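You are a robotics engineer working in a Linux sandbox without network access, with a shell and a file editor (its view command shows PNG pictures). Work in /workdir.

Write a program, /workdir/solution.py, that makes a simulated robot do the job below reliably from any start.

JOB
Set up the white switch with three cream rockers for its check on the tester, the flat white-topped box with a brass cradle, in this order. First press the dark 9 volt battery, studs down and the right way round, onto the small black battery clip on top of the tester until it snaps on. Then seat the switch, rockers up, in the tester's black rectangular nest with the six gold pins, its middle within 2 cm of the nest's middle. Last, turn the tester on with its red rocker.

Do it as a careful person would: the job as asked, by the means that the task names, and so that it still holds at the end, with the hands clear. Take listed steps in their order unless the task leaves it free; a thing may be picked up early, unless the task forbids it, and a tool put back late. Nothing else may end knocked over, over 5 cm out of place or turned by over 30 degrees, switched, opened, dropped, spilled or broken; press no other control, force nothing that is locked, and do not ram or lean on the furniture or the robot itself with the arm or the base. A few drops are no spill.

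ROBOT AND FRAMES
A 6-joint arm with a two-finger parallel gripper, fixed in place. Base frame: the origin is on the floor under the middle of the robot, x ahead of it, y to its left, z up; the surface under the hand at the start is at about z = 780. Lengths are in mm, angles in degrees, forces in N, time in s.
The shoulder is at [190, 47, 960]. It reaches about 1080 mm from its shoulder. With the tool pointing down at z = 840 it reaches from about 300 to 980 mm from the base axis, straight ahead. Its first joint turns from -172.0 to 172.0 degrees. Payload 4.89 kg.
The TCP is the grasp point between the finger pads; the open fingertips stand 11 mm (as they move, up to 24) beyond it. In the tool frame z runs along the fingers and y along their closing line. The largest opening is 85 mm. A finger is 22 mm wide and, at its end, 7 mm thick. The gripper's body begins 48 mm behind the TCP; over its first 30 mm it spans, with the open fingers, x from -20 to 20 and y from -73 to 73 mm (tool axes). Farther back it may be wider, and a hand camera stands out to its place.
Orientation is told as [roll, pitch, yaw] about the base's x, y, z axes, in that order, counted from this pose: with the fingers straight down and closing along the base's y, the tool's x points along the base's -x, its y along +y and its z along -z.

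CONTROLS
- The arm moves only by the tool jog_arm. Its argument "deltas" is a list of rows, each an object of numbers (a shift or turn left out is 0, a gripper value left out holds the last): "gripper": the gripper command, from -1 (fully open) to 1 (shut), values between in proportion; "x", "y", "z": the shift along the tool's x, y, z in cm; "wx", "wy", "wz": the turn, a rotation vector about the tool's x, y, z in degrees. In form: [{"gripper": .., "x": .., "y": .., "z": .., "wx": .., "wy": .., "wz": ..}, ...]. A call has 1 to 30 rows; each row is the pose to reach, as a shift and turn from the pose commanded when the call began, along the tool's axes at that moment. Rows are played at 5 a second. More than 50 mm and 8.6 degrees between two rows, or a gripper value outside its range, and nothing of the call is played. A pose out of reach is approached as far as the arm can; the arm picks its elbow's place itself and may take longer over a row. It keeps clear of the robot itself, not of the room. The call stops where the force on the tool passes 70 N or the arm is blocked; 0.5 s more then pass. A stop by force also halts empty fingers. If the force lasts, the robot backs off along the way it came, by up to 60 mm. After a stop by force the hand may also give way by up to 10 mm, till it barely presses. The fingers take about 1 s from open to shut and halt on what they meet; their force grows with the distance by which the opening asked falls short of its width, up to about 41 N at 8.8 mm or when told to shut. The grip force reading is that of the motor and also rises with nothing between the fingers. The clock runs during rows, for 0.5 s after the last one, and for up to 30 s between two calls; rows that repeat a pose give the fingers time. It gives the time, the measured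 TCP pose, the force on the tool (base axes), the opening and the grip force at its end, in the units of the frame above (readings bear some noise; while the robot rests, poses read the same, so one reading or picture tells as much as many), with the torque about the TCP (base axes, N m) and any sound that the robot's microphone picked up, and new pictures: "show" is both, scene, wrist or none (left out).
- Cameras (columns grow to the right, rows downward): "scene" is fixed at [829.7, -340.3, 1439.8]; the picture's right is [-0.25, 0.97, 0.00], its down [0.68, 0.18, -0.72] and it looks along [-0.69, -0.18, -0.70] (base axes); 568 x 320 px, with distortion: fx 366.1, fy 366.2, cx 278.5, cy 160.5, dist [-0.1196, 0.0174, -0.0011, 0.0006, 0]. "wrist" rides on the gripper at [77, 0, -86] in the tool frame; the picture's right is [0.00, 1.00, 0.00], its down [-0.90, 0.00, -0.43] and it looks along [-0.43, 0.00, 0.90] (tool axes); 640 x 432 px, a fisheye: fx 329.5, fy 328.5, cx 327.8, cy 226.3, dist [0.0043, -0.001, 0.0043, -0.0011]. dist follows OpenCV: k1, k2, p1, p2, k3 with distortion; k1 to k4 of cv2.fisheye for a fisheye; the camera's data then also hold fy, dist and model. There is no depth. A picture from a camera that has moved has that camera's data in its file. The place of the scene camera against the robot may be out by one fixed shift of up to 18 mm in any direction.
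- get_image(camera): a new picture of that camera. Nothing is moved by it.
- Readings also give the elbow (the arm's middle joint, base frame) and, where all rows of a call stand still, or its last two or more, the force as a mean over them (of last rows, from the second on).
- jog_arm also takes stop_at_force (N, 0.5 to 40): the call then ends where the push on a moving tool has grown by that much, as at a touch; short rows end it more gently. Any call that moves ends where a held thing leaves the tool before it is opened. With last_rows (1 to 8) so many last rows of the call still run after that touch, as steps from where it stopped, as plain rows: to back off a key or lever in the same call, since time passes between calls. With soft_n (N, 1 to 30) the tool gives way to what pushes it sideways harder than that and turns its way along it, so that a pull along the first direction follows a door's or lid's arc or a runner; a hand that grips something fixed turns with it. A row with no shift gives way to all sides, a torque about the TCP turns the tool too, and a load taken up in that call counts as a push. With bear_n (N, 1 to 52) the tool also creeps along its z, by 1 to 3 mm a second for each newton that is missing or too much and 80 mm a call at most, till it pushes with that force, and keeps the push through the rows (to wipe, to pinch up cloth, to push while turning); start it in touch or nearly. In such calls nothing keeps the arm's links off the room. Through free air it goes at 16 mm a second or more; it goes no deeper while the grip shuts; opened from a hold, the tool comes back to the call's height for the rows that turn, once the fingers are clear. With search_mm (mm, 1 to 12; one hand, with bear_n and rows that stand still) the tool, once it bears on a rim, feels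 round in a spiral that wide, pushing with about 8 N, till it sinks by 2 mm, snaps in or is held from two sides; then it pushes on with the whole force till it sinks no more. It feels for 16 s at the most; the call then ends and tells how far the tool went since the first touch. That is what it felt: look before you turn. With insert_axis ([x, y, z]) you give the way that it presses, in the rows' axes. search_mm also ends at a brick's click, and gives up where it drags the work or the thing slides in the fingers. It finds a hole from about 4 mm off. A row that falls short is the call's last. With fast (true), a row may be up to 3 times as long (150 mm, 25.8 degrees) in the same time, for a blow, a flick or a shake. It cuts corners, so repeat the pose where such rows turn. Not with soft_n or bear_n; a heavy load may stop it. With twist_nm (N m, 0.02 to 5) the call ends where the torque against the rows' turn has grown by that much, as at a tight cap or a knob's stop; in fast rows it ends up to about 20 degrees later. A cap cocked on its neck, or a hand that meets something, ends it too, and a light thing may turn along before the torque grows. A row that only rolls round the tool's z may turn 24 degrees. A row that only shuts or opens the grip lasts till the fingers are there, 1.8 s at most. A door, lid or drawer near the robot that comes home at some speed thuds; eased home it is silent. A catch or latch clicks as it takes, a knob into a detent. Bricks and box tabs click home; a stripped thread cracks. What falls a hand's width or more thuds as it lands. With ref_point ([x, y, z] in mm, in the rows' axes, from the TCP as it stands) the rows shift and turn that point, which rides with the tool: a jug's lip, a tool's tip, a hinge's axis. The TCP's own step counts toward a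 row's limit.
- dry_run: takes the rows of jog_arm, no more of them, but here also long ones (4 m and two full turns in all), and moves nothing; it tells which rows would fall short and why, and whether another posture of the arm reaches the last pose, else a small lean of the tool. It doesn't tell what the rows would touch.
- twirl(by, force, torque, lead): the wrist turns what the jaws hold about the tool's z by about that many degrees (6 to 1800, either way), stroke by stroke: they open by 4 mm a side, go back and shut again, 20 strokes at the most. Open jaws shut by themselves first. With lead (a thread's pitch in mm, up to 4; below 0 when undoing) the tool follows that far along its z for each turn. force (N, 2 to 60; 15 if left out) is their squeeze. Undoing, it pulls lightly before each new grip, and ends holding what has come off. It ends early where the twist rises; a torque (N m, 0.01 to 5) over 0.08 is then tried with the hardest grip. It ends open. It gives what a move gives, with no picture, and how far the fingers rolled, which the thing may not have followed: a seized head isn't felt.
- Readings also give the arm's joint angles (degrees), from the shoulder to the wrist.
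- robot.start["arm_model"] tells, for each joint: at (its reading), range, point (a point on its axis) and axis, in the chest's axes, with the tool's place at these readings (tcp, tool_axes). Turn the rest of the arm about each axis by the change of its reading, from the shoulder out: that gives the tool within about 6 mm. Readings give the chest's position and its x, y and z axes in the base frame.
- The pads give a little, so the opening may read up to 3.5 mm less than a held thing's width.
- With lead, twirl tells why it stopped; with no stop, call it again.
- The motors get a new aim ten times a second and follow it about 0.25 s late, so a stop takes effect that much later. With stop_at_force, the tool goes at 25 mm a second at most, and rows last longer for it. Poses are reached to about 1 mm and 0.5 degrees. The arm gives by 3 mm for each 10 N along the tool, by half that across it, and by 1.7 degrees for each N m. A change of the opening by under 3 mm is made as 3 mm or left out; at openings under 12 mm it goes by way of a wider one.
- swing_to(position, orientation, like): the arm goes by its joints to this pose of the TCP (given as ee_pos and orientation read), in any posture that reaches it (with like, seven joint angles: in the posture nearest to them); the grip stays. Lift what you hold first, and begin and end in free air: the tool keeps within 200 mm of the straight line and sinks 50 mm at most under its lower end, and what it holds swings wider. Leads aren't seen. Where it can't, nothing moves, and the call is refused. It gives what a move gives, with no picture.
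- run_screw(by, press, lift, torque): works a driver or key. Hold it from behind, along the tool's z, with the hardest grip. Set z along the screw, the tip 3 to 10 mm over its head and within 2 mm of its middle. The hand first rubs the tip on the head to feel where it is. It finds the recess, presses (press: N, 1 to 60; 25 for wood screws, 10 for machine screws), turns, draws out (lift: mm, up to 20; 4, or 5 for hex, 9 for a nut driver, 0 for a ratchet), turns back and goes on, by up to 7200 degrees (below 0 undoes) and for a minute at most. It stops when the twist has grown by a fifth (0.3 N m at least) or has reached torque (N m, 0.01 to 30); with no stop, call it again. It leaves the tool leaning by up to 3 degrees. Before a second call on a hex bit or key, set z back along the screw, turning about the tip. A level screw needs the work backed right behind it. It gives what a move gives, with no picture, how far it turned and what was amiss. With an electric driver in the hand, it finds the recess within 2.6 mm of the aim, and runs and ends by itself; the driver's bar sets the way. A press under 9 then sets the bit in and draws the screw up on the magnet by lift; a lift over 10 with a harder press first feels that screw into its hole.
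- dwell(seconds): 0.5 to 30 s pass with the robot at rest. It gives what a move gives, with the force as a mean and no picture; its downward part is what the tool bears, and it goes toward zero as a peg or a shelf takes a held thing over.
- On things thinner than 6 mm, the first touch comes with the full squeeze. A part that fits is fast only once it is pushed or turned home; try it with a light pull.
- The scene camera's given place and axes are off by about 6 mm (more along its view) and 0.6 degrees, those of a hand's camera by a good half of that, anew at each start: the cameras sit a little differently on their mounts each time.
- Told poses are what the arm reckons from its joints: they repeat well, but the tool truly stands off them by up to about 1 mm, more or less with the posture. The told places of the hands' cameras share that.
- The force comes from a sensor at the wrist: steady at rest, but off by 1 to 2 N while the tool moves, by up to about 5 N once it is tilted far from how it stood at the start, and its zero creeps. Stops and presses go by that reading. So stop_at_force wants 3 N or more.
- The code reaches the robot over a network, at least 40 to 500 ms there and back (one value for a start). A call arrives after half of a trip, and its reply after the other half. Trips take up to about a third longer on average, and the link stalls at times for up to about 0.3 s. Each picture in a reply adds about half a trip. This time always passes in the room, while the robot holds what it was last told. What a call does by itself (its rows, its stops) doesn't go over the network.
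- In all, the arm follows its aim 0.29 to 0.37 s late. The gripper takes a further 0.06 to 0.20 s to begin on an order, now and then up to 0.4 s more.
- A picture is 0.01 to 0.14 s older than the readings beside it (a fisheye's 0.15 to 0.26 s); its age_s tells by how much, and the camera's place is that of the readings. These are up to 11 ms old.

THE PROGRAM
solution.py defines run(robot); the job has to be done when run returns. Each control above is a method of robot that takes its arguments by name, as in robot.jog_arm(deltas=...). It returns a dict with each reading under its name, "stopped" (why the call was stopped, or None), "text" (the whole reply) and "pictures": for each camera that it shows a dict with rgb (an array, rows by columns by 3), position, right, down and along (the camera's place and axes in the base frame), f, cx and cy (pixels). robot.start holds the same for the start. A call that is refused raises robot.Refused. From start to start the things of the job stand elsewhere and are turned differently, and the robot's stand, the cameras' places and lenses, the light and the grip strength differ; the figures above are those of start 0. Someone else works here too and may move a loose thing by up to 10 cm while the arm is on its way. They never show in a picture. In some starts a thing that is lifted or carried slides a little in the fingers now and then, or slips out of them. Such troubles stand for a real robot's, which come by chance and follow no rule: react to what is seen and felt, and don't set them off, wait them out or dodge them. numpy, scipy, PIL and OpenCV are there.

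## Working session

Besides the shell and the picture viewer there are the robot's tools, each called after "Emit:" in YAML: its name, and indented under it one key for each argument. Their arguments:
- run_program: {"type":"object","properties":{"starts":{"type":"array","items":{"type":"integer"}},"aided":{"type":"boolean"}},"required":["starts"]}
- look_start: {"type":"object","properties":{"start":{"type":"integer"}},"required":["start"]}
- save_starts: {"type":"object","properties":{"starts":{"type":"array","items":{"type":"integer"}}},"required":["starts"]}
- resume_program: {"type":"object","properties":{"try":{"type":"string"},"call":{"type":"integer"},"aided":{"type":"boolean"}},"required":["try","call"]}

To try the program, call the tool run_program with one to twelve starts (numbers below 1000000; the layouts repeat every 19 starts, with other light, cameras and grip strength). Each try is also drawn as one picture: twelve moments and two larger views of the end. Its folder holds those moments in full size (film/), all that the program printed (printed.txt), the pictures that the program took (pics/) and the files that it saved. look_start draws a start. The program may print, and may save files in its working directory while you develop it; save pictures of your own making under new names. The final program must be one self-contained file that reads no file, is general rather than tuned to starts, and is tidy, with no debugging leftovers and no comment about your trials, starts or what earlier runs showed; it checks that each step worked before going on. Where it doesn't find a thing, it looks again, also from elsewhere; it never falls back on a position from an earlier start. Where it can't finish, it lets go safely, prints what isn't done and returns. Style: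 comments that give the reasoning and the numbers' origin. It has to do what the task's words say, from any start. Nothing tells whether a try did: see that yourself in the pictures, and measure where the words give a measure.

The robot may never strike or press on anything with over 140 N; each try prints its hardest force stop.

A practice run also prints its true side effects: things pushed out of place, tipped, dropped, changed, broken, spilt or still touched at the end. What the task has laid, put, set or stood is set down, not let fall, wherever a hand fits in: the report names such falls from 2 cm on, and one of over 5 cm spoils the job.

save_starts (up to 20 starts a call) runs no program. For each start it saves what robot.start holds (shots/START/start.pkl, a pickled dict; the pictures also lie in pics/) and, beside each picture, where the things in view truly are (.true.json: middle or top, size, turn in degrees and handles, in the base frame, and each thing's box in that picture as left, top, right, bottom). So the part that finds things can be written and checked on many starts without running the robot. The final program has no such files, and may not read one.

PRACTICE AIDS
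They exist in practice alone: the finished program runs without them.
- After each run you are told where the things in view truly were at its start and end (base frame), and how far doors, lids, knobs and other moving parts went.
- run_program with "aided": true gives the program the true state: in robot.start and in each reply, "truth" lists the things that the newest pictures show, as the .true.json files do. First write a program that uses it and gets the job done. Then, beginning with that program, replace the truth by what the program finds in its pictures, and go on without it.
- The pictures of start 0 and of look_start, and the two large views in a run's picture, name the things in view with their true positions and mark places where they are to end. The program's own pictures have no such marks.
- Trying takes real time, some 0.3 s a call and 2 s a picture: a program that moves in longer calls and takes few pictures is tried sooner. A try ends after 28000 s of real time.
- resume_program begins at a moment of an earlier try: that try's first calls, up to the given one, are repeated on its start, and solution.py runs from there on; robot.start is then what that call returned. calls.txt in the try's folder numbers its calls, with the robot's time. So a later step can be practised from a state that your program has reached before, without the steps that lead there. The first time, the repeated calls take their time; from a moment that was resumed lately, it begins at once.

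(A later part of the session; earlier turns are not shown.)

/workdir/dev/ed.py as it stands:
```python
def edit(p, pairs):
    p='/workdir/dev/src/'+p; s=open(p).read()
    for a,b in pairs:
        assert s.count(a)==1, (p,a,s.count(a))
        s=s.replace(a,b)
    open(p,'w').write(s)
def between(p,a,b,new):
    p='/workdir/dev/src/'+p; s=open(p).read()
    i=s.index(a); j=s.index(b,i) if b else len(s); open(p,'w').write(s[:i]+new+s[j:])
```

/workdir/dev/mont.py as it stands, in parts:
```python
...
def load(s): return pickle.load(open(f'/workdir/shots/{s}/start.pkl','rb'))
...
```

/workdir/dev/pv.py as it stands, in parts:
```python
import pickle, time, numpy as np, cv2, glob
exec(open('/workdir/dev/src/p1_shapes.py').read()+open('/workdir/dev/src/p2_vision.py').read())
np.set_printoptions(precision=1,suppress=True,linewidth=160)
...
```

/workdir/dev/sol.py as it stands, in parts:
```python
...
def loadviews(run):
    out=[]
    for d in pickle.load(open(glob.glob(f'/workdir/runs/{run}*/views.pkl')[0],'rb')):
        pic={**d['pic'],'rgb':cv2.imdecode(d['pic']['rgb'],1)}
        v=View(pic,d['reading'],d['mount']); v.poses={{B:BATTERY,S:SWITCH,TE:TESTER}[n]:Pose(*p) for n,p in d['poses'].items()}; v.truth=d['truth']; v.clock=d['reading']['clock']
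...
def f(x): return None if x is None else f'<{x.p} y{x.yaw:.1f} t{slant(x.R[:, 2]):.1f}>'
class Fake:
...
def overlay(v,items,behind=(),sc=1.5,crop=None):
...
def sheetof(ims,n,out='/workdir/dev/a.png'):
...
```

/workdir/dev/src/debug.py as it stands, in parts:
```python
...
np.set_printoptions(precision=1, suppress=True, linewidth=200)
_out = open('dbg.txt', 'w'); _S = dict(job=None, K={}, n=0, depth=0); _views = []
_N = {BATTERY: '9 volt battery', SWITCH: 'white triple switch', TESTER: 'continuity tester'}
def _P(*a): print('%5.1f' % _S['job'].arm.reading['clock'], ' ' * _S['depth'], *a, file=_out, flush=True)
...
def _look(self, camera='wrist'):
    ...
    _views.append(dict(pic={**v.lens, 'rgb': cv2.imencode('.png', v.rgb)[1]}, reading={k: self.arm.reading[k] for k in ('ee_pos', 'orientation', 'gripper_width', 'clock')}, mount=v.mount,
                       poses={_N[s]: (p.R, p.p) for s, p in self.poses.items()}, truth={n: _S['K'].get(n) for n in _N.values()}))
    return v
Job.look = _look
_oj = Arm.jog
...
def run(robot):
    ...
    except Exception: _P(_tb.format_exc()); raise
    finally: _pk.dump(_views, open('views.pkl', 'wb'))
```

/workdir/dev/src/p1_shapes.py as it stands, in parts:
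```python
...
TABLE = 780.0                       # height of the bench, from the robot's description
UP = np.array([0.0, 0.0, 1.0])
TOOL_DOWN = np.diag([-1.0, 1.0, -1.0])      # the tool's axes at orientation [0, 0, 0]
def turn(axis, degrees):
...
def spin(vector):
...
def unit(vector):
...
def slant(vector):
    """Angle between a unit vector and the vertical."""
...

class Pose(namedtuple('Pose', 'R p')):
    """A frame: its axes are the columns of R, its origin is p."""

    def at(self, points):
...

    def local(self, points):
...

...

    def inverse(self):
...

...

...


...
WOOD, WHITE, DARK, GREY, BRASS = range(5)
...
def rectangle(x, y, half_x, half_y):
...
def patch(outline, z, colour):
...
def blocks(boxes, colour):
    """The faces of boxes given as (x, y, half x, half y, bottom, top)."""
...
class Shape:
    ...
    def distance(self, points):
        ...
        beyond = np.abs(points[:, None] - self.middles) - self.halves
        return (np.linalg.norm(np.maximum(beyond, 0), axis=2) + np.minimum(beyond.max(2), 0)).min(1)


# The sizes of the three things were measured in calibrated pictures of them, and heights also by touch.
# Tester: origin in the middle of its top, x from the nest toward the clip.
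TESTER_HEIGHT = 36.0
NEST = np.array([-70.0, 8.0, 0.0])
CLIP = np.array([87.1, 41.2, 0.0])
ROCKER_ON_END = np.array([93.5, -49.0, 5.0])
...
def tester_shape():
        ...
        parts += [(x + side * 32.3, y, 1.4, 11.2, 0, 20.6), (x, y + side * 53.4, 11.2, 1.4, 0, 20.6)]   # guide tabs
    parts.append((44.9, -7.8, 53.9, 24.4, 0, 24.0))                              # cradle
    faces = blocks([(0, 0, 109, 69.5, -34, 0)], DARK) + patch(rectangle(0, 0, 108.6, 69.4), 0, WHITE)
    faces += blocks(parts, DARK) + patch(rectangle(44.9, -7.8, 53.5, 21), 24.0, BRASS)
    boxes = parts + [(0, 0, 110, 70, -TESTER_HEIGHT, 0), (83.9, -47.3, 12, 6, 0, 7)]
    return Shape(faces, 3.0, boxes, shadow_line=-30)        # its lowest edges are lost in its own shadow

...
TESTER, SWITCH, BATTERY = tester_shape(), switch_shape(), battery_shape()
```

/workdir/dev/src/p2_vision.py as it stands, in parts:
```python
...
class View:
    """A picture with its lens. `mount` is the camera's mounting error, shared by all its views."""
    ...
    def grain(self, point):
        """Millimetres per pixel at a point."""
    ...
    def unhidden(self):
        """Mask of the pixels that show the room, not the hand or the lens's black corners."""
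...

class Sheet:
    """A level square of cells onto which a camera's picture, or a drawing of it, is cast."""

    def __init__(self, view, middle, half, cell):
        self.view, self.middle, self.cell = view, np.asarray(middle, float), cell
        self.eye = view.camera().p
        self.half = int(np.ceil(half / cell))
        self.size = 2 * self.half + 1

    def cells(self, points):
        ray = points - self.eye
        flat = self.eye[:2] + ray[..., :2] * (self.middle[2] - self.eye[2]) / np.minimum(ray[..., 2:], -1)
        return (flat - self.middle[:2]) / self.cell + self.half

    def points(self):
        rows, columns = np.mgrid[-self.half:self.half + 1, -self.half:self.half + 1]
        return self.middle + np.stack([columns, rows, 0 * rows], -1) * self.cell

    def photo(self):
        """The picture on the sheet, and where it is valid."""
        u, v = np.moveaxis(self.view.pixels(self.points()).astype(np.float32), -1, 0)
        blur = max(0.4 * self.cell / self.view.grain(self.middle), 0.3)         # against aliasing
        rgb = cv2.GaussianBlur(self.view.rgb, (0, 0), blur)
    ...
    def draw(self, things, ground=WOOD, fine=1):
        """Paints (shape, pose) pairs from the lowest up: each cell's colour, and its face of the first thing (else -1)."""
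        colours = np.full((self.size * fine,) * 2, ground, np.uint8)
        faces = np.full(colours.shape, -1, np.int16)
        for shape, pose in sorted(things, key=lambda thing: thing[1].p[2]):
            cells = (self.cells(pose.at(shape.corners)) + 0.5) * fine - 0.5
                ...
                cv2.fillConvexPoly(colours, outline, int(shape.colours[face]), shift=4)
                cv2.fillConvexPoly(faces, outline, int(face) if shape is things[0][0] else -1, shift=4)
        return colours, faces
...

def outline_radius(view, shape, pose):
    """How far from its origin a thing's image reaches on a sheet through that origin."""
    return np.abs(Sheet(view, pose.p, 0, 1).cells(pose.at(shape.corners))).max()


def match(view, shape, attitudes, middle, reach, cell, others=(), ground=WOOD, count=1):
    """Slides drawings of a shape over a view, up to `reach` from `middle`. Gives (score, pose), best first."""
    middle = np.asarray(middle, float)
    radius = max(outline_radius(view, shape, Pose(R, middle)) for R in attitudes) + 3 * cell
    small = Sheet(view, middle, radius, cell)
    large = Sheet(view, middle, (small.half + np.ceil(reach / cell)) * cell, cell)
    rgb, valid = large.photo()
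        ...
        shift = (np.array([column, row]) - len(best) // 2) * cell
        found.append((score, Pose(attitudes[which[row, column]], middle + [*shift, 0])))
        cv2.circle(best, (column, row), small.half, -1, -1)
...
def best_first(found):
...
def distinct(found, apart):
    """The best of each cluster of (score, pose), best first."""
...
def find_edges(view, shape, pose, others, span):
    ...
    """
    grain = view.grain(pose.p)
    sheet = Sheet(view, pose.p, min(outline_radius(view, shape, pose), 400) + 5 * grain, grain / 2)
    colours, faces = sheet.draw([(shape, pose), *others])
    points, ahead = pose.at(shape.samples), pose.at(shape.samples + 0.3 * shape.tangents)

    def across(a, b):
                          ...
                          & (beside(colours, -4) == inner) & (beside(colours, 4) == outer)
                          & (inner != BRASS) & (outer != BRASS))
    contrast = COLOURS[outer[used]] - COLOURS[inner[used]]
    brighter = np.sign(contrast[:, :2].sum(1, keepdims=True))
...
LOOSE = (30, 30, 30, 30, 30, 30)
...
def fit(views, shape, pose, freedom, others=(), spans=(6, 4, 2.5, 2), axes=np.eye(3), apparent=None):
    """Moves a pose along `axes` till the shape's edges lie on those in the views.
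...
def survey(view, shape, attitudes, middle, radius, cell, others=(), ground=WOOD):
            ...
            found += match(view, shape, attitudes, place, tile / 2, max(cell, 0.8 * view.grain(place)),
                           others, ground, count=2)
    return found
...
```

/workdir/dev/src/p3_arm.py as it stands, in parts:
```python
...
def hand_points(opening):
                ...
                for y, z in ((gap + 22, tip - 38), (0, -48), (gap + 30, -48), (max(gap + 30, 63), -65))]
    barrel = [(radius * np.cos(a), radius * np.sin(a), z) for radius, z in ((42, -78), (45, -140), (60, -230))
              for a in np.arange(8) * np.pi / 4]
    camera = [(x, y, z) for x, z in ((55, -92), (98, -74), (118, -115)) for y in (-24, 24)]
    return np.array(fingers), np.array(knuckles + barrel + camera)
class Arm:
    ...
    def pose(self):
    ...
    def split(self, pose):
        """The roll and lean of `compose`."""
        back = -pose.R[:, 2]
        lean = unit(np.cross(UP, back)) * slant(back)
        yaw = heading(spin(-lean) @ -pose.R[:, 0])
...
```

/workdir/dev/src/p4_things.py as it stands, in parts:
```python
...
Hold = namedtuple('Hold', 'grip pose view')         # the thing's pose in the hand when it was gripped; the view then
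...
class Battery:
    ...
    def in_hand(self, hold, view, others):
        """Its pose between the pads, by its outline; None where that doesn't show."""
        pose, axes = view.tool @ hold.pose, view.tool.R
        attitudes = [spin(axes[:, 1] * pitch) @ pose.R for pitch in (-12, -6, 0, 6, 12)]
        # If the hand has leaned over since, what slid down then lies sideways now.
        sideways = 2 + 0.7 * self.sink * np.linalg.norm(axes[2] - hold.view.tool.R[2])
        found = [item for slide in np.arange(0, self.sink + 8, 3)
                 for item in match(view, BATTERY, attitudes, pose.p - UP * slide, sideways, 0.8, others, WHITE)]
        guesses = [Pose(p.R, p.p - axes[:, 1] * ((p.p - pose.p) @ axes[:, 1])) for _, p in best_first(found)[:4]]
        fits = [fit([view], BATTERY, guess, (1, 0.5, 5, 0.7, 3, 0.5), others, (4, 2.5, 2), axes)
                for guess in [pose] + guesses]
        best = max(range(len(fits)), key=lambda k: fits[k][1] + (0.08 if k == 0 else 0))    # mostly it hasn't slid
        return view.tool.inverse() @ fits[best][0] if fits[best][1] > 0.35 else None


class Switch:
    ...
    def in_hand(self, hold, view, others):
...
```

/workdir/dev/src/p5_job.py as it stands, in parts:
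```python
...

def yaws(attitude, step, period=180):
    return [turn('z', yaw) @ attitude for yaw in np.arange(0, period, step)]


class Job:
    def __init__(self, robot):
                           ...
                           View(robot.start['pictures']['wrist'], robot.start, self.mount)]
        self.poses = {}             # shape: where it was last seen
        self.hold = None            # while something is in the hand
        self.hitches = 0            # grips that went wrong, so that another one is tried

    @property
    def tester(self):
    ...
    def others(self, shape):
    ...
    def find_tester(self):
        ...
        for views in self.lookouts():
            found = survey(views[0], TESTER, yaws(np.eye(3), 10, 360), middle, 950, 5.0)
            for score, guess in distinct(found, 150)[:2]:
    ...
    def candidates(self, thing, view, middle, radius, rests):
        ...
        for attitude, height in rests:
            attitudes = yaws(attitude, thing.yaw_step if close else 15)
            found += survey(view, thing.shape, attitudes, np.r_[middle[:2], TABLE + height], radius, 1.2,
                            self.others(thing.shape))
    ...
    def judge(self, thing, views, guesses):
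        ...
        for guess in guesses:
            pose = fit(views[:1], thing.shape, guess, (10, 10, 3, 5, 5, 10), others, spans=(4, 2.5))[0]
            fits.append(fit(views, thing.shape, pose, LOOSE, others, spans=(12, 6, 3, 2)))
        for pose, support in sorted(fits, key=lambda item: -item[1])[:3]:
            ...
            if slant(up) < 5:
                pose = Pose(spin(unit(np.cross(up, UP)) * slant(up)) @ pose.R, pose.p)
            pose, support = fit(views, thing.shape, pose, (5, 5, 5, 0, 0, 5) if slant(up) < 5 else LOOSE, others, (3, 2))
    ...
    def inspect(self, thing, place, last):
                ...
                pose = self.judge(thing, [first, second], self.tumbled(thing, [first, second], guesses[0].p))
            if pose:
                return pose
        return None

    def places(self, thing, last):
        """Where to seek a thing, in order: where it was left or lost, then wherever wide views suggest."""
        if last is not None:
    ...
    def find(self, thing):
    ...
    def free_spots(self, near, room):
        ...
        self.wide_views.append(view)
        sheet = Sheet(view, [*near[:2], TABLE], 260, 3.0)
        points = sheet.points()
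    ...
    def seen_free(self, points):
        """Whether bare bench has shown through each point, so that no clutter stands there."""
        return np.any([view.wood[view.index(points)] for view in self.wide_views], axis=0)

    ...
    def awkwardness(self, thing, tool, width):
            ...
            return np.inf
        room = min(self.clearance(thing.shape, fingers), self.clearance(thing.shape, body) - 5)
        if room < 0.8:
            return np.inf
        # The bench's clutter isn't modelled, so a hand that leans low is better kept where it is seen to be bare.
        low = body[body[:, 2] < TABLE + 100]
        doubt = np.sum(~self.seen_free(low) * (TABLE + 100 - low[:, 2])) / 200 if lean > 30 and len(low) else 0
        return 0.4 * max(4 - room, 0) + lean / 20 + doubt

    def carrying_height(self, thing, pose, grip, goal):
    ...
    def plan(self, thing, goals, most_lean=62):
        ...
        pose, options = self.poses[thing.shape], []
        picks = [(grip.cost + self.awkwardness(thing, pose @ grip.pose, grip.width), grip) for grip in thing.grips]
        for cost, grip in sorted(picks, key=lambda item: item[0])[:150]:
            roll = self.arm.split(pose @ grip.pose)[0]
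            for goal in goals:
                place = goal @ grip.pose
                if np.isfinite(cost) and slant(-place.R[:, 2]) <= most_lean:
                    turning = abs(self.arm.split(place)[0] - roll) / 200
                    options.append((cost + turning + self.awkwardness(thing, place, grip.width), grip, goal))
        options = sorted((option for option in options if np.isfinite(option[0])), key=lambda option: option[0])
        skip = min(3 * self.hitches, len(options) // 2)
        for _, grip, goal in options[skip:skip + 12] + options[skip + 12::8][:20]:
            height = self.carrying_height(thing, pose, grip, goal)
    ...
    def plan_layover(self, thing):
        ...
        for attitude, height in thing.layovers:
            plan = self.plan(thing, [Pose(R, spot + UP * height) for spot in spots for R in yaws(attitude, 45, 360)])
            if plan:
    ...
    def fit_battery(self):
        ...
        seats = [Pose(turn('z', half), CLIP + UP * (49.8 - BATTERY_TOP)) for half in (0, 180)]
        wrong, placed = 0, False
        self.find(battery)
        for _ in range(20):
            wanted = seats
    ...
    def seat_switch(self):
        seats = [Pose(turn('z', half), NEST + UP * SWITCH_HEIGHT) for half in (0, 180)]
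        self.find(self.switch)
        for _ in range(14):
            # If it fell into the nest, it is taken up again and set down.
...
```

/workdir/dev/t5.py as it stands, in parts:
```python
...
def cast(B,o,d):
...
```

View /workdir/dev/a.png

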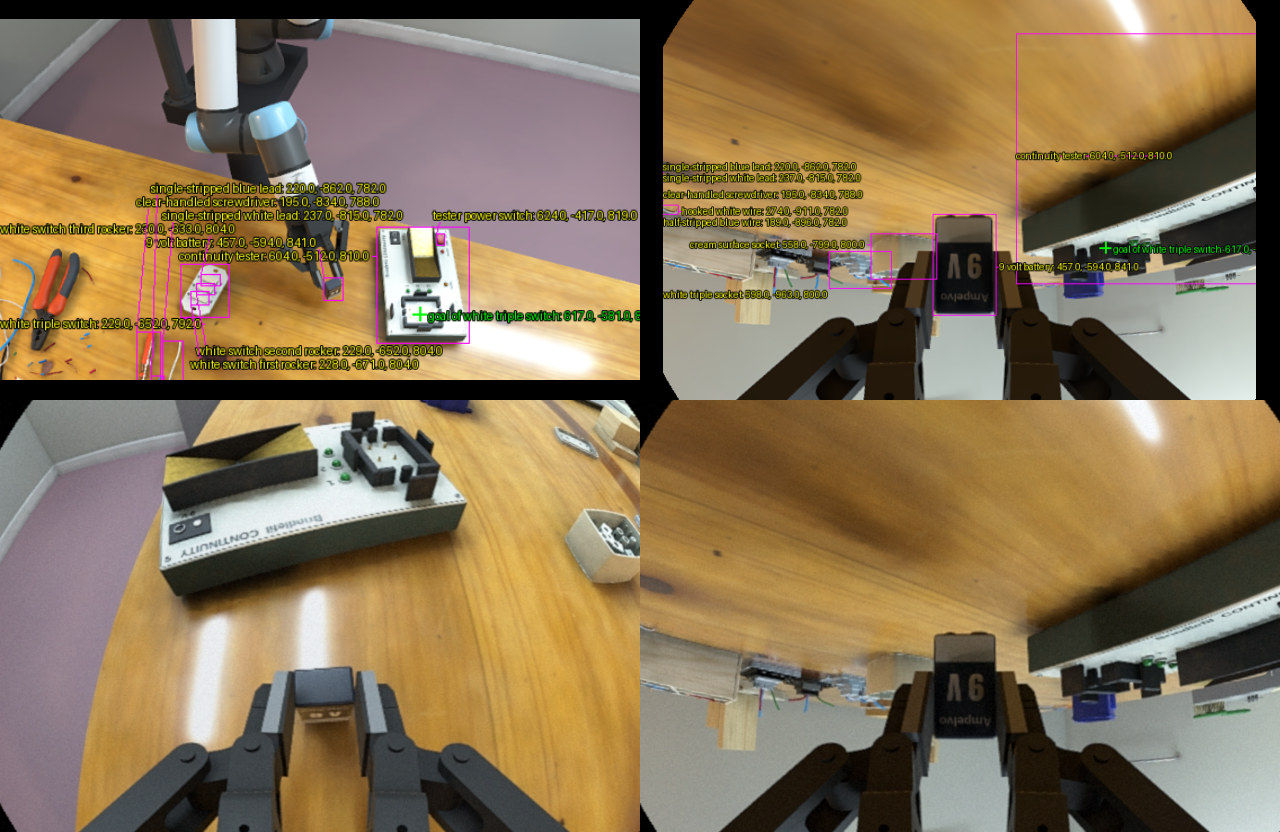

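```bash
cd /workdir/dev && grep calibrate ../runs/014_start9/dbg.txt | cut -c1-250; cat > x4.py <<'EOF'
from sol import *
import json,re
def frompics(run):
    mount=np.array(eval(re.search(r'True (\[.*?\])',[l for l in open(f'/workdir/runs/{run}/dbg.txt') if 'calibrate' in l][-1]).group(1)))
    out=[]
    for p in sorted(glob.glob(f'/workdir/runs/{run}/pics/*wrist.png'))[1:]:
        d=json.load(open(p[:-3]+'json')); d['rgb']=cv2.imread(p)[...,::-1]
        cam=np.array([d[k] for k in('right','down','along')]).T
        c0=np.array([[0,1,0],[-0.9028,0,-0.4300],[-0.4300,0,0.9028]]).T
        R=Rotation.from_matrix(cam@c0.T).as_matrix(); pos=np.array(d['position'])-R@[77,0,-86]
        out.append(View(d,dict(ee_pos=pos,orientation=Rotation.from_matrix(R@TOOL_DOWN).as_euler('xyz',degrees=True),gripper_width=85),mount))
    return out
if __name__=='__main__':
    V=frompics('014_start9'); print(len(V))
    print('radius',outline_radius(V[-1],BATTERY,Pose(turn('z',45),np.array([455.9,-593.2,843.7]))))
    P=Pose(turn('z',98.8)@turn('x',90),np.array([461.5,-527.2,788.5]))
    for i in (22,23,26,27): print(i,fit([V[i]],BATTERY,P,(3,3,0,0,0,3))[1])
    sheetof([overlay(V[i],[(BATTERY,P)],sc=3,crop=160) for i in (22,23,26,27)],4)
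EOF
python x4.py
```

```text
 20.3  calibrate <[ 595.  -515.1  816. ] y110.0 t0.0> -> True [1.31, -4.51, -0.88, -0.35, 0.16, -0.09] <[ 602.9 -511.6  816. ] y107.9 t0.0> TRUE [603.0, -512.0, 810.0] y107.0 t0 [780.0, 840.0] [3.5s]
36
radius 2188.003527615657
22 0.6962025316455697
23 0.7586206896551724
26 0.8650306748466258
27 0.7422680412371134
```

View /workdir/dev/a.png

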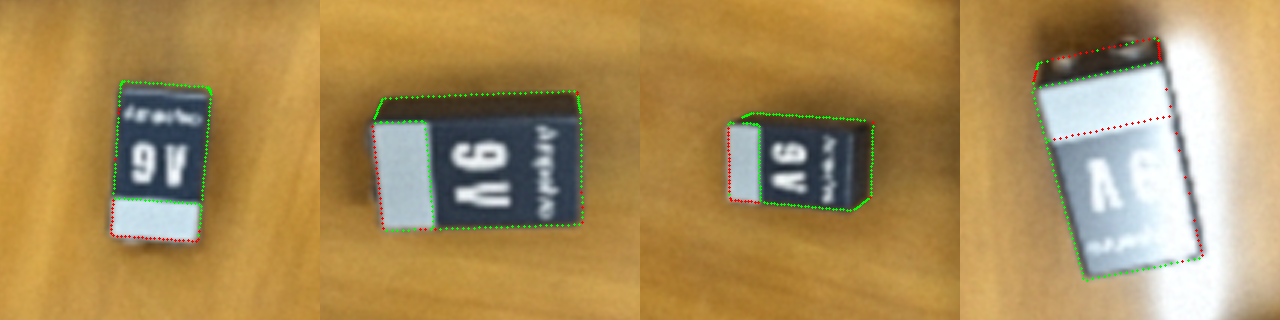

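```bash
cd /workdir/dev && python - <<'EOF'
from ed import *
edit('p1_shapes.py',[
("""        return (np.linalg.norm(np.maximum(beyond, 0), axis=2) + np.minimum(beyond.max(2), 0)).min(1)
""","""        return (np.linalg.norm(np.maximum(beyond, 0), axis=2) + np.minimum(beyond.max(2), 0)).min(1)

    def hides(self, points, eye):
        \"\"\"Whether the line from each point to the eye (in the shape's frame) runs 2 mm or more through a box.\"\"\"
        rays = (eye - points) / np.linalg.norm(eye - points, axis=1, keepdims=True) + 1e-9
        walls = [(self.middles + side * self.halves - points[:, None]) / rays[:, None] for side in (-1, 1)]
        return (np.maximum(*walls).min(2) - np.maximum(np.minimum(*walls).max(2), 0) > 2).any(1)
"""),
("""    parts.append((44.9, -7.8, 53.9, 24.4, 0, 24.0))                              # cradle
""",""),
("""    faces += blocks(parts, DARK) + patch(rectangle(44.9, -7.8, 53.5, 21), 24.0, BRASS)
""","""    faces += blocks(parts + [(44.9, -7.8, 53.9, 24.4, 0, 24.0)], DARK) + patch(rectangle(44.9, -7.8, 53.5, 21), 24, BRASS)
    # The cradle is a V between two walls.
    parts += [(44.9, -7.8 + side * 22.7, 53.9, 1.7, 0, 24) for side in (-1, 1)]
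    parts += [(44.9 + along, -7.8, 6, 22, 0, 6 + abs(along) * 0.375) for along in range(-48, 49, 12)]
"""),
])
between('p2_vision.py',"class Sheet:","    def photo(self):",'''class Sheet:
    """A square of cells onto which a camera's picture, or a drawing of it, is cast. It faces the camera, or is level."""

    def __init__(self, view, middle, half, cell, level=False):
        self.view, self.cell, self.eye = view, cell, view.camera().p
        self.frame = Pose(np.eye(3) if level else spin(lean_of(unit(self.eye - middle))), np.asarray(middle, float))
        self.half = int(np.ceil(min(half / cell, 600)))
        self.size = 2 * self.half + 1

    def cells(self, points):
        eye = self.frame.local(self.eye)
        ray = self.frame.local(points) - eye
        return (eye[:2] - ray[..., :2] * eye[2] / np.minimum(ray[..., 2:], -1)) / self.cell + self.half

    def points(self):
        rows, columns = np.mgrid[-self.half:self.half + 1, -self.half:self.half + 1]
        return self.frame.at(np.stack([columns, rows, 0 * rows], -1) * self.cell)

''')
edit('p1_shapes.py',[('''class Pose(namedtuple''','''def lean_of(vector):
    """The level rotation vector that tips the vertical onto a unit vector."""
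    return unit(np.cross(UP, vector)) * slant(vector)


class Pose(namedtuple''')])
edit('p3_arm.py',[("lean = unit(np.cross(UP, back)) * slant(back)","lean = lean_of(back)"),
("""    barrel = [(radius * np.cos(a), radius * np.sin(a), z) for radius, z in ((42, -78), (45, -140), (60, -230))
              for a in np.arange(8) * np.pi / 4]
    camera = [(x, y, z) for x, z in ((55, -92), (98, -74), (118, -115)) for y in (-24, 24)]""",
"""    barrel = [(radius * np.cos(a), radius * np.sin(a), z) for a in np.arange(12) * np.pi / 6
              for radius, z in ((42, -78), (44, -98), (45, -118), (45, -140), (52, -185), (60, -230))]
    camera = [(x, y, z) for x, z in ((55, -92), (77, -83), (98, -74), (108, -95), (118, -115)) for y in (-24, 0, 24)]""")])
edit('p2_vision.py',[
("self.view.grain(self.middle)","self.view.grain(self.frame.p)"),
("Paints (shape, pose) pairs from the lowest up: each cell's colour, and its face of the first thing (else -1).","Paints (shape, pose) pairs in order: gives each cell's colour, and its face of the last thing (else -1)."),
("for shape, pose in sorted(things, key=lambda thing: thing[1].p[2]):","for shape, pose in things:"),
("shape is things[0][0]","shape is things[-1][0]"),
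("def outline_radius(view, shape, pose):","def outline_radius(view, shape, pose, level):"),
("Sheet(view, pose.p, 0, 1).cells","Sheet(view, pose.p, 0, 1, level).cells"),
("others=(), ground=WOOD, count=1):","others=(), ground=WOOD, count=1, level=False):"),
("radius = max(outline_radius(view, shape, Pose(R, middle)) for R in attitudes) + 3 * cell","radius = max(outline_radius(view, shape, Pose(R, middle), level) for R in attitudes) + 3 * cell"),
("small = Sheet(view, middle, radius, cell)","small = Sheet(view, middle, radius, cell, level)"),
("(small.half + np.ceil(reach / cell)) * cell, cell)","(small.half + np.ceil(reach / cell)) * cell, cell, level)"),
("middle + [*shift, 0])))","large.frame.at([*shift, 0]))))"),
("""    grain = view.grain(pose.p)
    sheet = Sheet(view, pose.p, min(outline_radius(view, shape, pose), 400) + 5 * grain, grain / 2)
    colours, faces = sheet.draw([(shape, pose), *others])
    points, ahead = pose.at(shape.samples), pose.at(shape.samples + 0.3 * shape.tangents)
""","""    grain, level = view.grain(pose.p), shape is TESTER      # from near by, the tester fills half the view
    sheet = Sheet(view, pose.p, outline_radius(view, shape, pose, level) + 5 * grain, grain / 2, level)
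    colours, faces = sheet.draw([*others, (shape, pose)])
    points, ahead = pose.at(shape.samples), pose.at(shape.samples + 0.3 * shape.tangents)
"""),
("""                          & (inner != BRASS) & (outer != BRASS))
""","""                          & ~((shape is TESTER) & ((inner == BRASS) | (outer == BRASS))))
    for other, place in others:
        used = used[~other.hides(place.local(points[used]), place.local(sheet.eye))]
"""),
("others, ground, count=2)","others, ground, count=2, level=True)"),
])
between('p4_things.py',"""        attitudes = [spin(axes[:, 1] * pitch)""","        best = max(range",'''        attitudes = [spin(axes[:, 1] * pitch) @ pose.R for pitch in (-12, -6, 0, 6, 12)]
        # If the hand has leaned over since the grip, what slid down then lies sideways now.
        up_then = axes @ hold.view.tool.R[2]
        ups = [UP] if slant(up_then) < 15 else [UP, unit(UP + up_then), up_then]
        places = [pose.p - up * slide for up in ups for slide in np.arange(0, self.sink + 10, 2.5)]
        found = [(score, Pose(near.R, place)) for place in places
                 for score, near in match(view, BATTERY, attitudes, place, 1.5, 0.8, others, WHITE)]
        # One view can't tell the distance, so the fit may move it down, but hardly sideways.
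        axes = np.c_[unit(np.cross(axes[:, 1], UP)), axes[:, 1], UP]
        fits = [fit([view], BATTERY, guess, (1, 0.5, 5, 0.7, 3, 0.5), others, (4, 2.5, 2), axes)
                for guess in [pose] + [guess for _, guess in best_first(found)[:4]]]
''')
edit('p5_job.py',[
("""def yaws(attitude, step, period=180):
    return [turn('z', yaw) @ attitude for yaw in np.arange(0, period, step)]""",
"""def yaws(attitude, step, period=360):
    return [turn('z', yaw) @ attitude for yaw in np.arange(0, period, step)]"""),
("yaws(np.eye(3), 10, 360)","yaws(np.eye(3), 10)"),
("yaws(attitude, 45, 360)","yaws(attitude, 45)"),
("""            attitudes = yaws(attitude, thing.yaw_step if close else 15)
""","""            # Both things look the same after half a turn about their own z.
            attitudes = yaws(attitude, thing.yaw_step if close else 15, 180 if abs(attitude[2, 2]) > 0.9 else 360)
"""),
("pose = Pose(spin(unit(np.cross(up, UP)) * slant(up)) @ pose.R, pose.p)","pose = Pose(spin(-lean_of(up)) @ pose.R, pose.p)"),
("sheet = Sheet(view, [*near[:2], TABLE], 260, 3.0)","sheet = Sheet(view, [*near[:2], TABLE], 260, 3.0, level=True)"),
("self.clearance(thing.shape, body) - 5)","self.clearance(thing.shape, body) - 12)"),
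("""        low = body[body[:, 2] < TABLE + 100]
        doubt = np.sum(~self.seen_free(low) * (TABLE + 100 - low[:, 2])) / 200 if lean > 30 and len(low) else 0
        return 0.4 * max(4 - room, 0) + lean / 20 + doubt
""","""        depths = np.r_[(fingers[:, 2] < TABLE + 18) / 40, np.maximum(TABLE + 100 - body[:, 2], 0) / 400 * (lean > 30)]
        doubt = depths[depths > 0] @ ~self.seen_free(np.vstack([fingers, body])[depths > 0])
        return 0.4 * max(4 - room, 0) + lean / 20 + doubt
"""),
("The bench's clutter isn't modelled, so a hand that leans low is better kept where it is seen to be bare.","The bench's clutter isn't modelled, so what comes low is better kept where it was seen to be bare."),
("for view in self.wide_views], axis=0)","for view in self.wide_views + self.close_views], axis=0)"),
("""        self.poses = {}             # shape""","""        self.close_views = []       # of the thing found last
        self.poses = {}             # shape"""),
("""            if pose:
                return pose
        return None

    def places""","""            if pose:
                self.close_views = [first, second]
                return pose
        return None

    def places"""),
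("""        picks = [(grip.cost + self.awkwardness(thing, pose @ grip.pose, grip.width), grip) for grip in thing.grips]
""","""        # The goals differ only by turns about the vertical.
        grips = [grip for grip in thing.grips if goals and slant(-goals[0].R @ grip.pose.R[:, 2]) <= most_lean]
        picks = [(grip.cost + self.awkwardness(thing, pose @ grip.pose, grip.width), grip) for grip in grips]
"""),
("""        for cost, grip in sorted(picks, key=lambda item: item[0])[:150]:
            roll = self.arm.split(pose @ grip.pose)[0]
            for goal in goals:
                place = goal @ grip.pose
                if np.isfinite(cost) and slant(-place.R[:, 2]) <= most_lean:
                    turning = abs(self.arm.split(place)[0] - roll) / 200
                    options.append((cost + turning + self.awkwardness(thing, place, grip.width), grip, goal))
        options = sorted((option for option in options if np.isfinite(option[0])), key=lambda option: option[0])
        skip = min(3 * self.hitches, len(options) // 2)
        for _, grip, goal in options[skip:skip + 12] + options[skip + 12::8][:20]:""",
"""        for (cost, grip), goal in itertools.product(cheapest(picks)[:80], goals):
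            turning = abs(self.arm.split(goal @ grip.pose)[0] - self.arm.split(pose @ grip.pose)[0]) / 200
            options.append((cost + turning + self.awkwardness(thing, goal @ grip.pose, grip.width), grip, goal))
        options = cheapest(options)
        options = options[min(3 * self.hitches, len(options) // 2):]
        for _, grip, goal in options[:12] + options[12::max(len(options) // 30, 1)]:"""),
("class Job:","""def cheapest(options):
    return sorted((option for option in options if np.isfinite(option[0])), key=lambda option: option[0])


class Job:"""),
("""        wrong, placed = 0, False
        self.find(battery)""","""        wrong, placed = 0, False
        self.find(self.switch)      # it may be in the fingers' way
        self.find(battery)"""),
("""        self.find(self.switch)
        for _ in range(14):""","""        self.hitches = 0
        self.find(self.switch)
        for _ in range(14):"""),
])
edit('debug.py',[
("""truth={n: _S['K'].get(n) for n in _N.values()}))
""","""truth={n: _S['K'].get(n) for n in _N.values()}))
    _pk.dump(_views[-1], _vf); _vf.flush(); _views[-1] = None
"""),
("_views = []\n","_views = []; _vf = open('views.pkl', 'wb')\n"),
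("""    finally: _pk.dump(_views, open('views.pkl', 'wb'))""",""),
])
s=open('sol.py').read()
s=s.replace("""    for d in pickle.load(open(glob.glob(f'/workdir/runs/{run}*/views.pkl')[0],'rb')):
""","""    fh=open(glob.glob(f'/workdir/runs/{run}/views.pkl' if '_' in run else f'/workdir/runs/{run}*/views.pkl')[0],'rb'); L=[]
    try:
        while 1:
            d=pickle.load(fh); L+=d if isinstance(d,list) else [d]
    except EOFError: pass
    for d in L:
""")
open('sol.py','w').write(s)
EOF
./build.sh src/debug.py; python x1.py; cat > x5.py <<'EOF'
from x4 import *
V=frompics('014_start9'); J=Job(Fake(9)); J.poses={TESTER:Pose(turn('z',107.9),np.array([602.9,-511.6,816]))}
t=time.time(); found=J.candidates(J.battery,V[22],np.array([428,-532,830.]),130,J.battery.rests); print(time.time()-t)
for sc,b in distinct(found,40)[:3]: print(round(sc,2),f(b))
b=distinct(found,40)[0][1]
gs=[pose for _, pose in best_first(found) if np.linalg.norm((pose.p - b.p)[:2]) < 40][:6]
print(f(J.judge(J.battery,[V[22],V[23]],gs)))
# in hand, leaned
for ref,now,tcp,a in ((20,21,(0,18.7,7.1),(0,-.819,-.574)),(34,35,(0,22.5,16.5),(0,-.707,-.707))):
    g=min((g for g in J.battery.grips if g.width==26 and np.linalg.norm(g.pose.p-tcp)<.3 and np.linalg.norm(g.pose.R[:,2]-a)<.05), key=lambda g: slant((V[now].tool@g.pose.inverse()).R[:,2]))
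    V[now].opening=26; V[now].clear=V[now].unhidden()
    t=time.time(); h=J.battery.in_hand(Hold(g,g.pose.inverse(),V[ref]),V[now],J.others(BATTERY)); print(f(V[now].tool@g.pose.inverse()), h and f(V[now].tool@h),time.time()-t)
EOF
python x5.py; for n in 0 2 5 8 11; do echo "== $n"; grep "in_hand\|pattern\|pick\|carry\|set_down\|left the\|press_battery\|lamp\|find " ../runs/014_start$n/dbg.txt | sed -e 's/view[0-9]* -> <[^>]*>//' | cut -c1-190 | grep -v "carry.*True\|set_down.*True\|pick.*True" ; done | head -70
```

```text
1431 ../solution.py
9.204148530960083
0.43 <[ 401.6 -648.5  839.5] y67.5 t0.0>
0.35 <[ 463.7 -520.4  822.5] y-37.5 t180.0>
0.31 <[ 522.5 -567.2  822.5] y-22.5 t180.0>
<[ 400.8 -647.7  845.8] y67.5 t13.8>
['<[ 400.8 -655.1  835.1] y-114.0 t164.4>', '<[ 400.8 -655.1  835.1] y66.0 t164.5>', '<[ 399.8 -654.2  838.4] y-112.6 t13.9>'] 4.171497106552124
<[ 400.8 -647.7  845.8] y-112.5 t13.7> 4.819096803665161
<[ 402.  -649.6  839.8] y66.1 t0.0>
[('<[ 401.9 -649.6  840. ] y66.0 t2.8>', np.float64(0.8368794326241135)), ('<[ 402.  -649.4  839.5] y66.2 t0.7>', np.float64(0.8230088495575221))]
7.608721494674683
0.73 <[ 470.  -526.   804.7] y105.0 t0.0>
0.47 <[ 515.4 -472.2  829. ] y105.0 t90.0>
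0.44 <[ 527.7 -512.8  855.7] y105.0 t0.0>
None
<[ 424.8 -530.9  837.3] y89.9 t0.3> <[ 426.9 -530.9  821. ] y94.3 t13.1> 0.6104164123535156
<[ 456.1 -592.7  844.4] y45.3 t0.1> <[ 456.1 -592.3  841.1] y45.3 t16.6> 0.6828470230102539
== 0
 51.8  find battery -> None <[ 199.6 -530.5  802.1] y0.8 t0.0>TRUE [200.0, -530.0, 803.0] y180.0 t0 [780.0, 827.0] [12.5s]
 67.2    in_hand   moved <[-0.1  0.8  1.9] y0.0 t0.1> world <[ 344.3 -567.2  896.7] y41.1 t0.2> TRUE [344.0, -567.0, 896.0] y-139.0 t1 [873.0, 919.0] 
 70.6    in_hand   moved <[-0.5 -0.1  0.6] y0.1 t2.9> world <[ 344.4 -568.6  852.6] y41.2 t3.1> TRUE [344.0, -568.0, 853.0] y-139.0 t1 [830.0, 877.0] 
 85.6  find battery -> None <[ 344.7 -567.4  842.9] y42.1 t0.0>TRUE [345.0, -567.0, 843.0] y-138.0 t0 [819.0, 866.0] 
100.1  press_battery 839.90 -> on  
124.0  find switch -> None <[ 321.5 -698.9  803.3] y-2.7 t0.0>TRUE [322.0, -699.0, 792.0] y177.0 t0 [780.0, 805.0] [18.8s]
141.4       pattern 0.89
141.4    in_hand   moved <[ 0.   0.5 -1.6] y0.0 t2.2> world <[ 441.4 -438.7  906.9] y41.2 t2.0> TRUE [442.0, -439.0, 896.0] y-139.0 t1 [882.0, 910.0] 
145.1       pattern 0.92
145.1    in_hand   moved <[ 0.   0.7 -1.4] y0.0 t1.4> world <[ 443.  -440.6  858.7] y40.7 t0.7> TRUE [443.0, -441.0, 848.0] y-139.0 t1 [835.0, 861.0] 
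159.6  find switch -> None <[ 443.2 -441.1  838.5] y41.2 t0.0>TRUE [443.0, -441.0, 828.0] y-139.0 t0 [816.0, 841.0] 
171.8   lamp_is_lit -> True  
== 2
 50.9  find battery -> None <[ 249.8 -479.6  803.5] y-0.4 t0.0>TRUE [250.0, -480.0, 803.0] y180.0 t0 [780.0, 827.0] [8.4s]
 69.1    in_hand   moved <[-0.5 -0.4  0.3] y0.1 t0.6> world <[ 694.7 -526.7  896.7] y-23.2 t0.6> TRUE [695.0, -526.0, 897.0] y157.0 t1 [873.0, 920.0] 
 72.9    in_hand   moved <[-0.3 -0.1  0.3] y0.1 t0.7> world <[ 694.8 -526.4  854.5] y-23.7 t0.2> TRUE [695.0, -526.0, 855.0] y156.0 t1 [831.0, 878.0] 
 89.0  find battery -> None <[ 694.6 -526.6  843.2] y-23.6 t0.0>TRUE [695.0, -527.0, 843.0] y156.0 t0 [820.0, 867.0] 
 98.8  press_battery 838.70 -> wrong  
118.9    in_hand   moved <[0.2 0.4 0.1] y0.1 t0.7> world <[ 694.1 -526.8  871.3] y156.9 t0.7> TRUE [694.0, -527.0, 871.0] y-23.0 t0 [848.0, 894.0] 
121.6    in_hand   moved <[-0.   0.3  0. ] y0.2 t0.5> world <[ 695.  -526.2  854.2] y157.0 t0.1> TRUE [695.0, -526.0, 854.0] y-23.0 t1 [830.0, 877.0] 
136.4  find battery -> None <[ 694.6 -526.1  843.6] y156.9 t0.0>TRUE [695.0, -527.0, 843.0] y-23.0 t0 [819.0, 866.0] 
152.6  press_battery 838.70 -> on  
170.7  find switch -> None <[ 333.  -750.3  802.9] y-2.5 t0.0>TRUE [333.0, -751.0, 792.0] y177.0 t0 [780.0, 805.0] [11.5s]
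189.9       pattern 0.91
189.9    in_hand   moved <[ 0.  -0.4 -0.1] y0.0 t0.1> world <[ 535.8 -494.9  877. ] y-23.1 t0.2> TRUE [536.0, -495.0, 866.0] y156.0 t0 [853.0, 878.0] 
193.0       pattern 0.92
193.0    in_hand   moved <[ 0.  -0.2  0.1] y0.0 t0.5> world <[ 537.1 -492.4  858.6] y-23.1 t1.0> TRUE [538.0, -493.0, 847.0] y156.0 t0 [835.0, 860.0] 
208.6  find switch -> None <[ 537.3 -492.1  838.7] y-23.3 t0.0>TRUE [538.0, -493.0, 828.0] y156.0 t0 [816.0, 841.0] 
221.9   lamp_is_lit -> True  
== 5
 51.8  find battery -> None <[ 199.8 -530.8  804.4] y1.6 t0.0>TRUE [200.0, -530.0, 803.0] y180.0 t0 [780.0, 827.0] [11.6s]
 68.1    in_hand   moved <[-0.8 -0.3 -4. ] y-0.0 t0.5> world <[ 284.3 -490.3  866.1] y-68.9 t0.8> TRUE [284.0, -490.0, 865.0] y111.0 t0 [842.0, 888.0] 
 70.3    in_hand   moved <[-0.3  0.1 -4.2] y-0.0 t0.5> world <[ 287.2 -492.5  854.2] y-69.3 t0.1> TRUE [287.0, -492.0, 853.0] y111.0 t1 [830.0, 877.0] 
 83.8  find battery -> None <[ 286.5 -491.1  844.1] y-70.3 t0.0>TRUE [286.0, -491.0, 843.0] y111.0 t0 [819.0, 866.0] 
 97.7  press_battery 839.90 -> on  
121.1  find switch -> None <[ 298.4 -788.4  803.1] y-3.4 t0.0>TRUE [298.0, -788.0, 792.0] y177.0 t0 [780.0, 805.0] [17.8s]
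137.3       jog {} [331.1, -691.6, 881.4] F [-0.3, -0.2, -0.5] w 7.2  stopped in row 7: the held thing left the tool; the commande 
137.3   carry <[ 372.  -625.5  839.5] y-69.3 t0.0> 878.50 -> False  
153.9  find switch -> None <[ 296.1 -774.7  803.3] y141.9 t0.0>TRUE [296.0, -774.0, 792.0] y142.0 t0 [780.0, 805.0] [9.6s]
170.4       pattern 0.94
170.4    in_hand   moved <[ 0.  -0.2 -1.4] y0.0 t2.8> world <[ 372.5 -625.1  877.4] y111.0 t2.6> TRUE [372.0, -625.0, 866.0] y111.0 t2 [851.0, 880.0] 
173.5       pattern 0.94
173.5    in_hand   moved <[ 0.  -0.2 -1.6] y0.0 t2.7> world <[ 373.2 -626.3  858.6] y110.9 t0.1> TRUE [373.0, -626.0, 847.0] y111.0 t0 [835.0, 860.0] 
188.0  find switch -> None <[ 373.1 -626.3  838.9] y110.3 t0.0>TRUE [373.0, -626.0, 828.0] y111.0 t0 [816.0, 841.0] 
199.8   lamp_is_lit -> True  
== 8
 55.4  find battery -> None <[ 200.5 -579.7  805.7] y-2.3 t0.0>TRUE [200.0, -580.0, 803.0] y180.0 t0 [780.0, 827.0] [12.4s]
 72.1    in_hand   moved <[ 0.1 -1.  -1.6] y0.1 t0.3> world <[ 344.2 -564.4  868.6] y-7.3 t0.4> TRUE [344.0, -564.0, 868.0] y173.0 t0 [845.0, 891.0] 
 74.6    in_hand   moved <[-0.6 -0.4 -0.6] y0.1 t0.9> world <[ 344.1 -560.8  854.9] y-7.8 t0.9> TRUE [344.0, -561.0, 853.0] y172.0 t0 [830.0, 876.0] 
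 89.8  find battery -> None <[ 344.9 -561.7  844.7] y-7.9 t0.0>TRUE [345.0, -562.0, 843.0] y173.0 t0 [819.0, 866.0] 
108.6  press_battery 839.70 -> on  
127.2  find switch -> None <[  45.4 -740.2  802.8] y-2.9 t0.0>TRUE [45.0, -740.0, 792.0] y177.0 t0 [780.0, 805.0] [12.1s]
147.2       pattern 0.94
147.2    in_hand   moved <[ 0.  -0.2 -3. ] y0.0 t4.3> world <[ 504.1 -549.9  881.8] y-7.7 t4.3> TRUE [504.0, -550.0, 872.0] y172.0 t4 [856.0, 887.0] 
150.8       pattern 0.93
150.8    in_hand   moved <[ 0. -0. -3.] y0.0 t4.2> world <[ 503.9 -551.1  858. ] y-7.8 t0.1> TRUE [503.0, -551.0, 848.0] y172.0 t1 [835.0, 861.0] 
168.8  find switch -> None <[ 504.7 -550.4  839.4] y-7.7 t0.0>TRUE [504.0, -551.0, 828.0] y172.0 t0 [816.0, 841.0] 
181.9   lamp_is_lit -> True  
== 11
 54.2  find battery -> None <[ 200.4 -580.1  804.4] y-0.4 t0.0>TRUE [200.0, -580.0, 803.0] y180.0 t0 [780.0, 827.0] [12.6s]
 72.1    in_hand   moved <[-0.   0.6 -0.2] y0.1 t1.2> world <[ 353.7 -608.8  894.1] y77.9 t1.1> TRUE [354.0, -609.0, 893.0] y-103.0 t1 [870.0, 916.0] 
 75.7    in_hand   moved <[-0.7 -0.2 -0.4] y0.3 t0.4> world <[ 355.1 -610.6  853.9] y77.5 t1.4> TRUE [355.0, -610.0, 853.0] y-103.0 t1 [830.0, 877.0] 
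 89.6  find battery -> None <[ 354.6 -609.2  842.6] y78.8 t0.0>TRUE [354.0, -609.0, 843.0] y-103.0 t0 [819.0, 866.0] 
104.7  press_battery 839.80 -> on  
123.3  find switch -> None <[ 425.6 -887.1  802.8] y-2.8 t0.0>TRUE [425.0, -887.0, 792.0] y177.0 t0 [780.0, 805.0] [11.7s]
145.1       pattern 0.86
145.1    in_hand   moved <[ 0.  -0.8 -0.5] y0.0 t0.2> world <[ 356.4 -449.3  907.7] y77.8 t0.4> TRUE [355.0, -449.0, 898.0] y-102.0 t0 [885.0, 910.0] 
149.3       pattern 0.89
149.3    in_hand   moved <[ 0.  -0.7 -0.5] y0.0 t0.2> world <[ 356.5 -449.5  858.6] y77.8 t0.4> TRUE [355.0, -449.0, 848.0] y-102.0 t0 [836.0, 861.0] 
```

```bash
cd /workdir/dev && python - <<'EOF'
from ed import *
edit('p4_things.py',[
("""        attitudes = [spin(axes[:, 1] * pitch) @ pose.R for pitch in (-12, -6, 0, 6, 12)]
""",""),
("""        found = [(score, Pose(near.R, place)) for place in places
                 for score, near in match(view, BATTERY, attitudes, place, 1.5, 0.8, others, WHITE)]
""","""        found = [(match(view, BATTERY, [pose.R], place, 1.5, 0.8, others, WHITE)[0][0], Pose(pose.R, place))
                 for place in places]
"""),
("""        # One view can't tell the distance, so the fit may move it down, but hardly sideways.
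""","""        # One view can't tell the distance, so the fit may move it down, but hardly sideways.
        # It is held near its middle, so it doesn't tip.
"""),
("(1, 0.5, 5, 0.7, 3, 0.5)","(0.3, 0.5, 5, 0, 0, 0)"),
])
EOF
cat >> x5.py <<'EOF'
    ims=globals().get('ims',[])+[overlay(V[now],[(BATTERY,V[now].tool@(h or g.pose.inverse()))],sc=2,crop=200)]
for sc,p in best_first(found):
    if np.linalg.norm((p.p - b.p)[:2]) < 40: print(round(sc,2),f(p),p.R[:,2], fit([V[22]],BATTERY,p,(10,10,3,5,5,10),spans=(4,2.5))[1])
sheetof(ims,2)
EOF
python x5.py
```

```text
7.96276330947876
0.73 <[ 470.  -526.   804.7] y105.0 t0.0>
0.47 <[ 515.4 -472.2  829. ] y105.0 t90.0>
0.44 <[ 527.7 -512.8  855.7] y105.0 t0.0>
None
<[ 424.8 -530.9  837.3] y89.9 t0.3> <[ 430.7 -531.1  799.7] y89.9 t0.3> 0.23630619049072266
<[ 456.1 -592.7  844.4] y45.3 t0.1> <[ 456.2 -592.6  842.3] y45.3 t0.1> 0.32802462577819824
0.73 <[ 470.  -526.   804.7] y105.0 t0.0> [0. 0. 1.] 0.8164556962025317
0.71 <[ 460.4 -526.   788.5] y90.0 t90.0> [ 1. -0.  0.] 0.4479166666666667
0.7 <[ 474.7 -523.6  804.7] y105.0 t0.0> [0. 0. 1.] 0.4397163120567376
0.47 <[ 461.6 -533.2  793. ] y15.0 t90.0> [1.  0.3 0. ] 0.47058823529411764
0.45 <[ 476.4 -533.2  793. ] y-75.0 t90.0> [ 0.3 -1.   0. ] 0.32934131736526945
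0.35 <[ 486.4 -521.2  788.5] y-75.0 t90.0> [-1.  -0.3  0. ] 0.28888888888888886
0.2 <[ 442.4 -522.4  804.7] y0.0 t0.0> [0. 0. 1.] 0.3357664233576642
0.15 <[ 432.8 -517.6  793. ] y-15.0 t90.0> [ 1.  -0.3  0. ] 0.24285714285714285
```

View /workdir/dev/a.png

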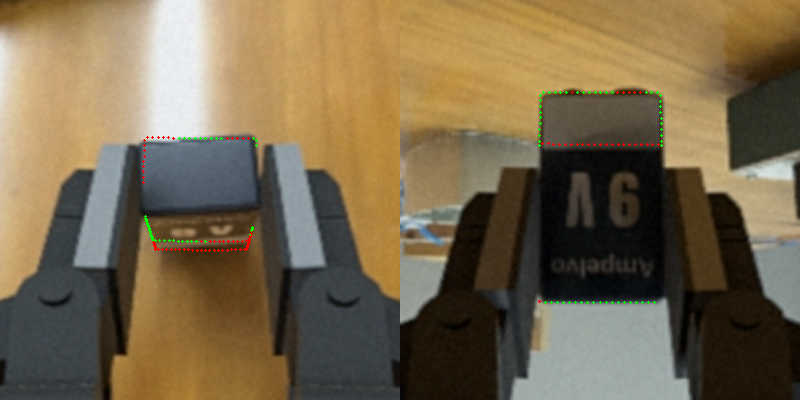

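```bash
cd /workdir/dev && python - <<'EOF'
from ed import *
edit('p5_job.py',[
("""            pose = fit(views[:1], thing.shape, guess, (10, 10, 3, 5, 5, 10), others, spans=(4, 2.5))[0]
""","""            turned = [turn('z', change) @ guess.R for change in range(-12, 13, 3)]
            pose = match(views[0], thing.shape, turned, guess.p, 3, 0.8, ground=GREY if thing.white else WOOD)[0][1]
            pose = fit(views[:1], thing.shape, pose, (10, 10, 3, 2, 2, 10), others, spans=(4, 2.5))[0]
"""),
])
EOF
cat > x6.py <<'EOF'
from x4 import *
V=frompics('014_start9'); J=Job(Fake(9)); J.poses={TESTER:Pose(turn('z',107.9),np.array([602.9,-511.6,816]))}
G=Pose(turn('z',90)@turn('x',90),np.array([460.4,-526,788.5]))
print(f(J.judge(J.battery,[V[22],V[23]],[G])))
for d in range(-12,19,3):
    p=Pose(turn('z',d)@G.R,G.p); s,q=match(V[22],BATTERY,[p.R],p.p,3,.8)[0]
    r=fit([V[22]],BATTERY,q,(10,10,3,2,2,10),spans=(4,2.5)); r2=fit([V[22],V[23]],BATTERY,r[0],LOOSE,spans=(12,6,3,2))
    print(d,round(s,2),f(r[0]),round(r[1],2),f(r2[0]),round(r2[1],2))
EOF
python x6.py; python x1.py | sed -n 5,7p
```

```text
<[ 461.  -527.1  789.2] y97.0 t97.0>
-12 0.46 <[ 463.5 -526.4  806.2] y93.6 t94.5> 0.47 <[ 461.4 -527.1  789.1] y98.1 t92.5> 0.77
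-9 0.5 <[ 464.2 -526.1  819.7] y97.6 t110.5> 0.45 <[ 459.  -527.6  793.5] y100.9 t114.1> 0.5
-6 0.54 <[ 462.1 -526.5  801. ] y99.2 t103.3> 0.84 <[ 460.8 -526.9  789.8] y96.3 t97.3> 0.71
-3 0.6 <[ 461.9 -526.5  801.2] y98.8 t104.5> 0.83 <[ 461.  -527.   789.5] y96.7 t96.7> 0.73
0 0.67 <[ 464.1 -525.9  820.9] y97.7 t112.9> 0.46 <[ 457.4 -527.9  790.2] y101.0 t118.3> 0.59
3 0.72 <[ 464.  -525.8  820.7] y97.6 t113.1> 0.47 <[ 457.9 -527.8  791.7] y100.7 t117.4> 0.54
6 0.75 <[ 464.1 -525.8  821.1] y97.5 t113.1> 0.45 <[ 459.  -527.6  792.8] y100.5 t113.0> 0.5
9 0.75 <[ 463.8 -525.8  819. ] y97.6 t112.4> 0.48 <[ 460.1 -527.2  790.7] y98.0 t104.8> 0.58
12 0.74 <[ 464.  -525.6  821.2] y97.4 t113.3> 0.47 <[ 458.3 -527.9  792.4] y102.2 t116.7> 0.53
15 0.69 <[ 463.9 -525.7  820. ] y97.5 t112.5> 0.45 <[ 457.8 -527.8  791.8] y100.7 t117.9> 0.56
18 0.62 <[ 464.  -525.5  820.6] y97.3 t112.4> 0.47 <[ 459.7 -527.2  808. ] y99.2 t127.2> 0.38
<[ 400.8 -647.7  845.8] y67.5 t13.8>
['<[ 400.8 -655.1  835.1] y-114.0 t164.4>', '<[ 400.8 -655.1  835.1] y66.0 t164.5>', '<[ 399.8 -654.2  838.4] y-112.6 t13.9>'] 5.864341497421265
<[ 400.8 -647.7  845.8] y-112.5 t13.8> 7.014583587646484
```

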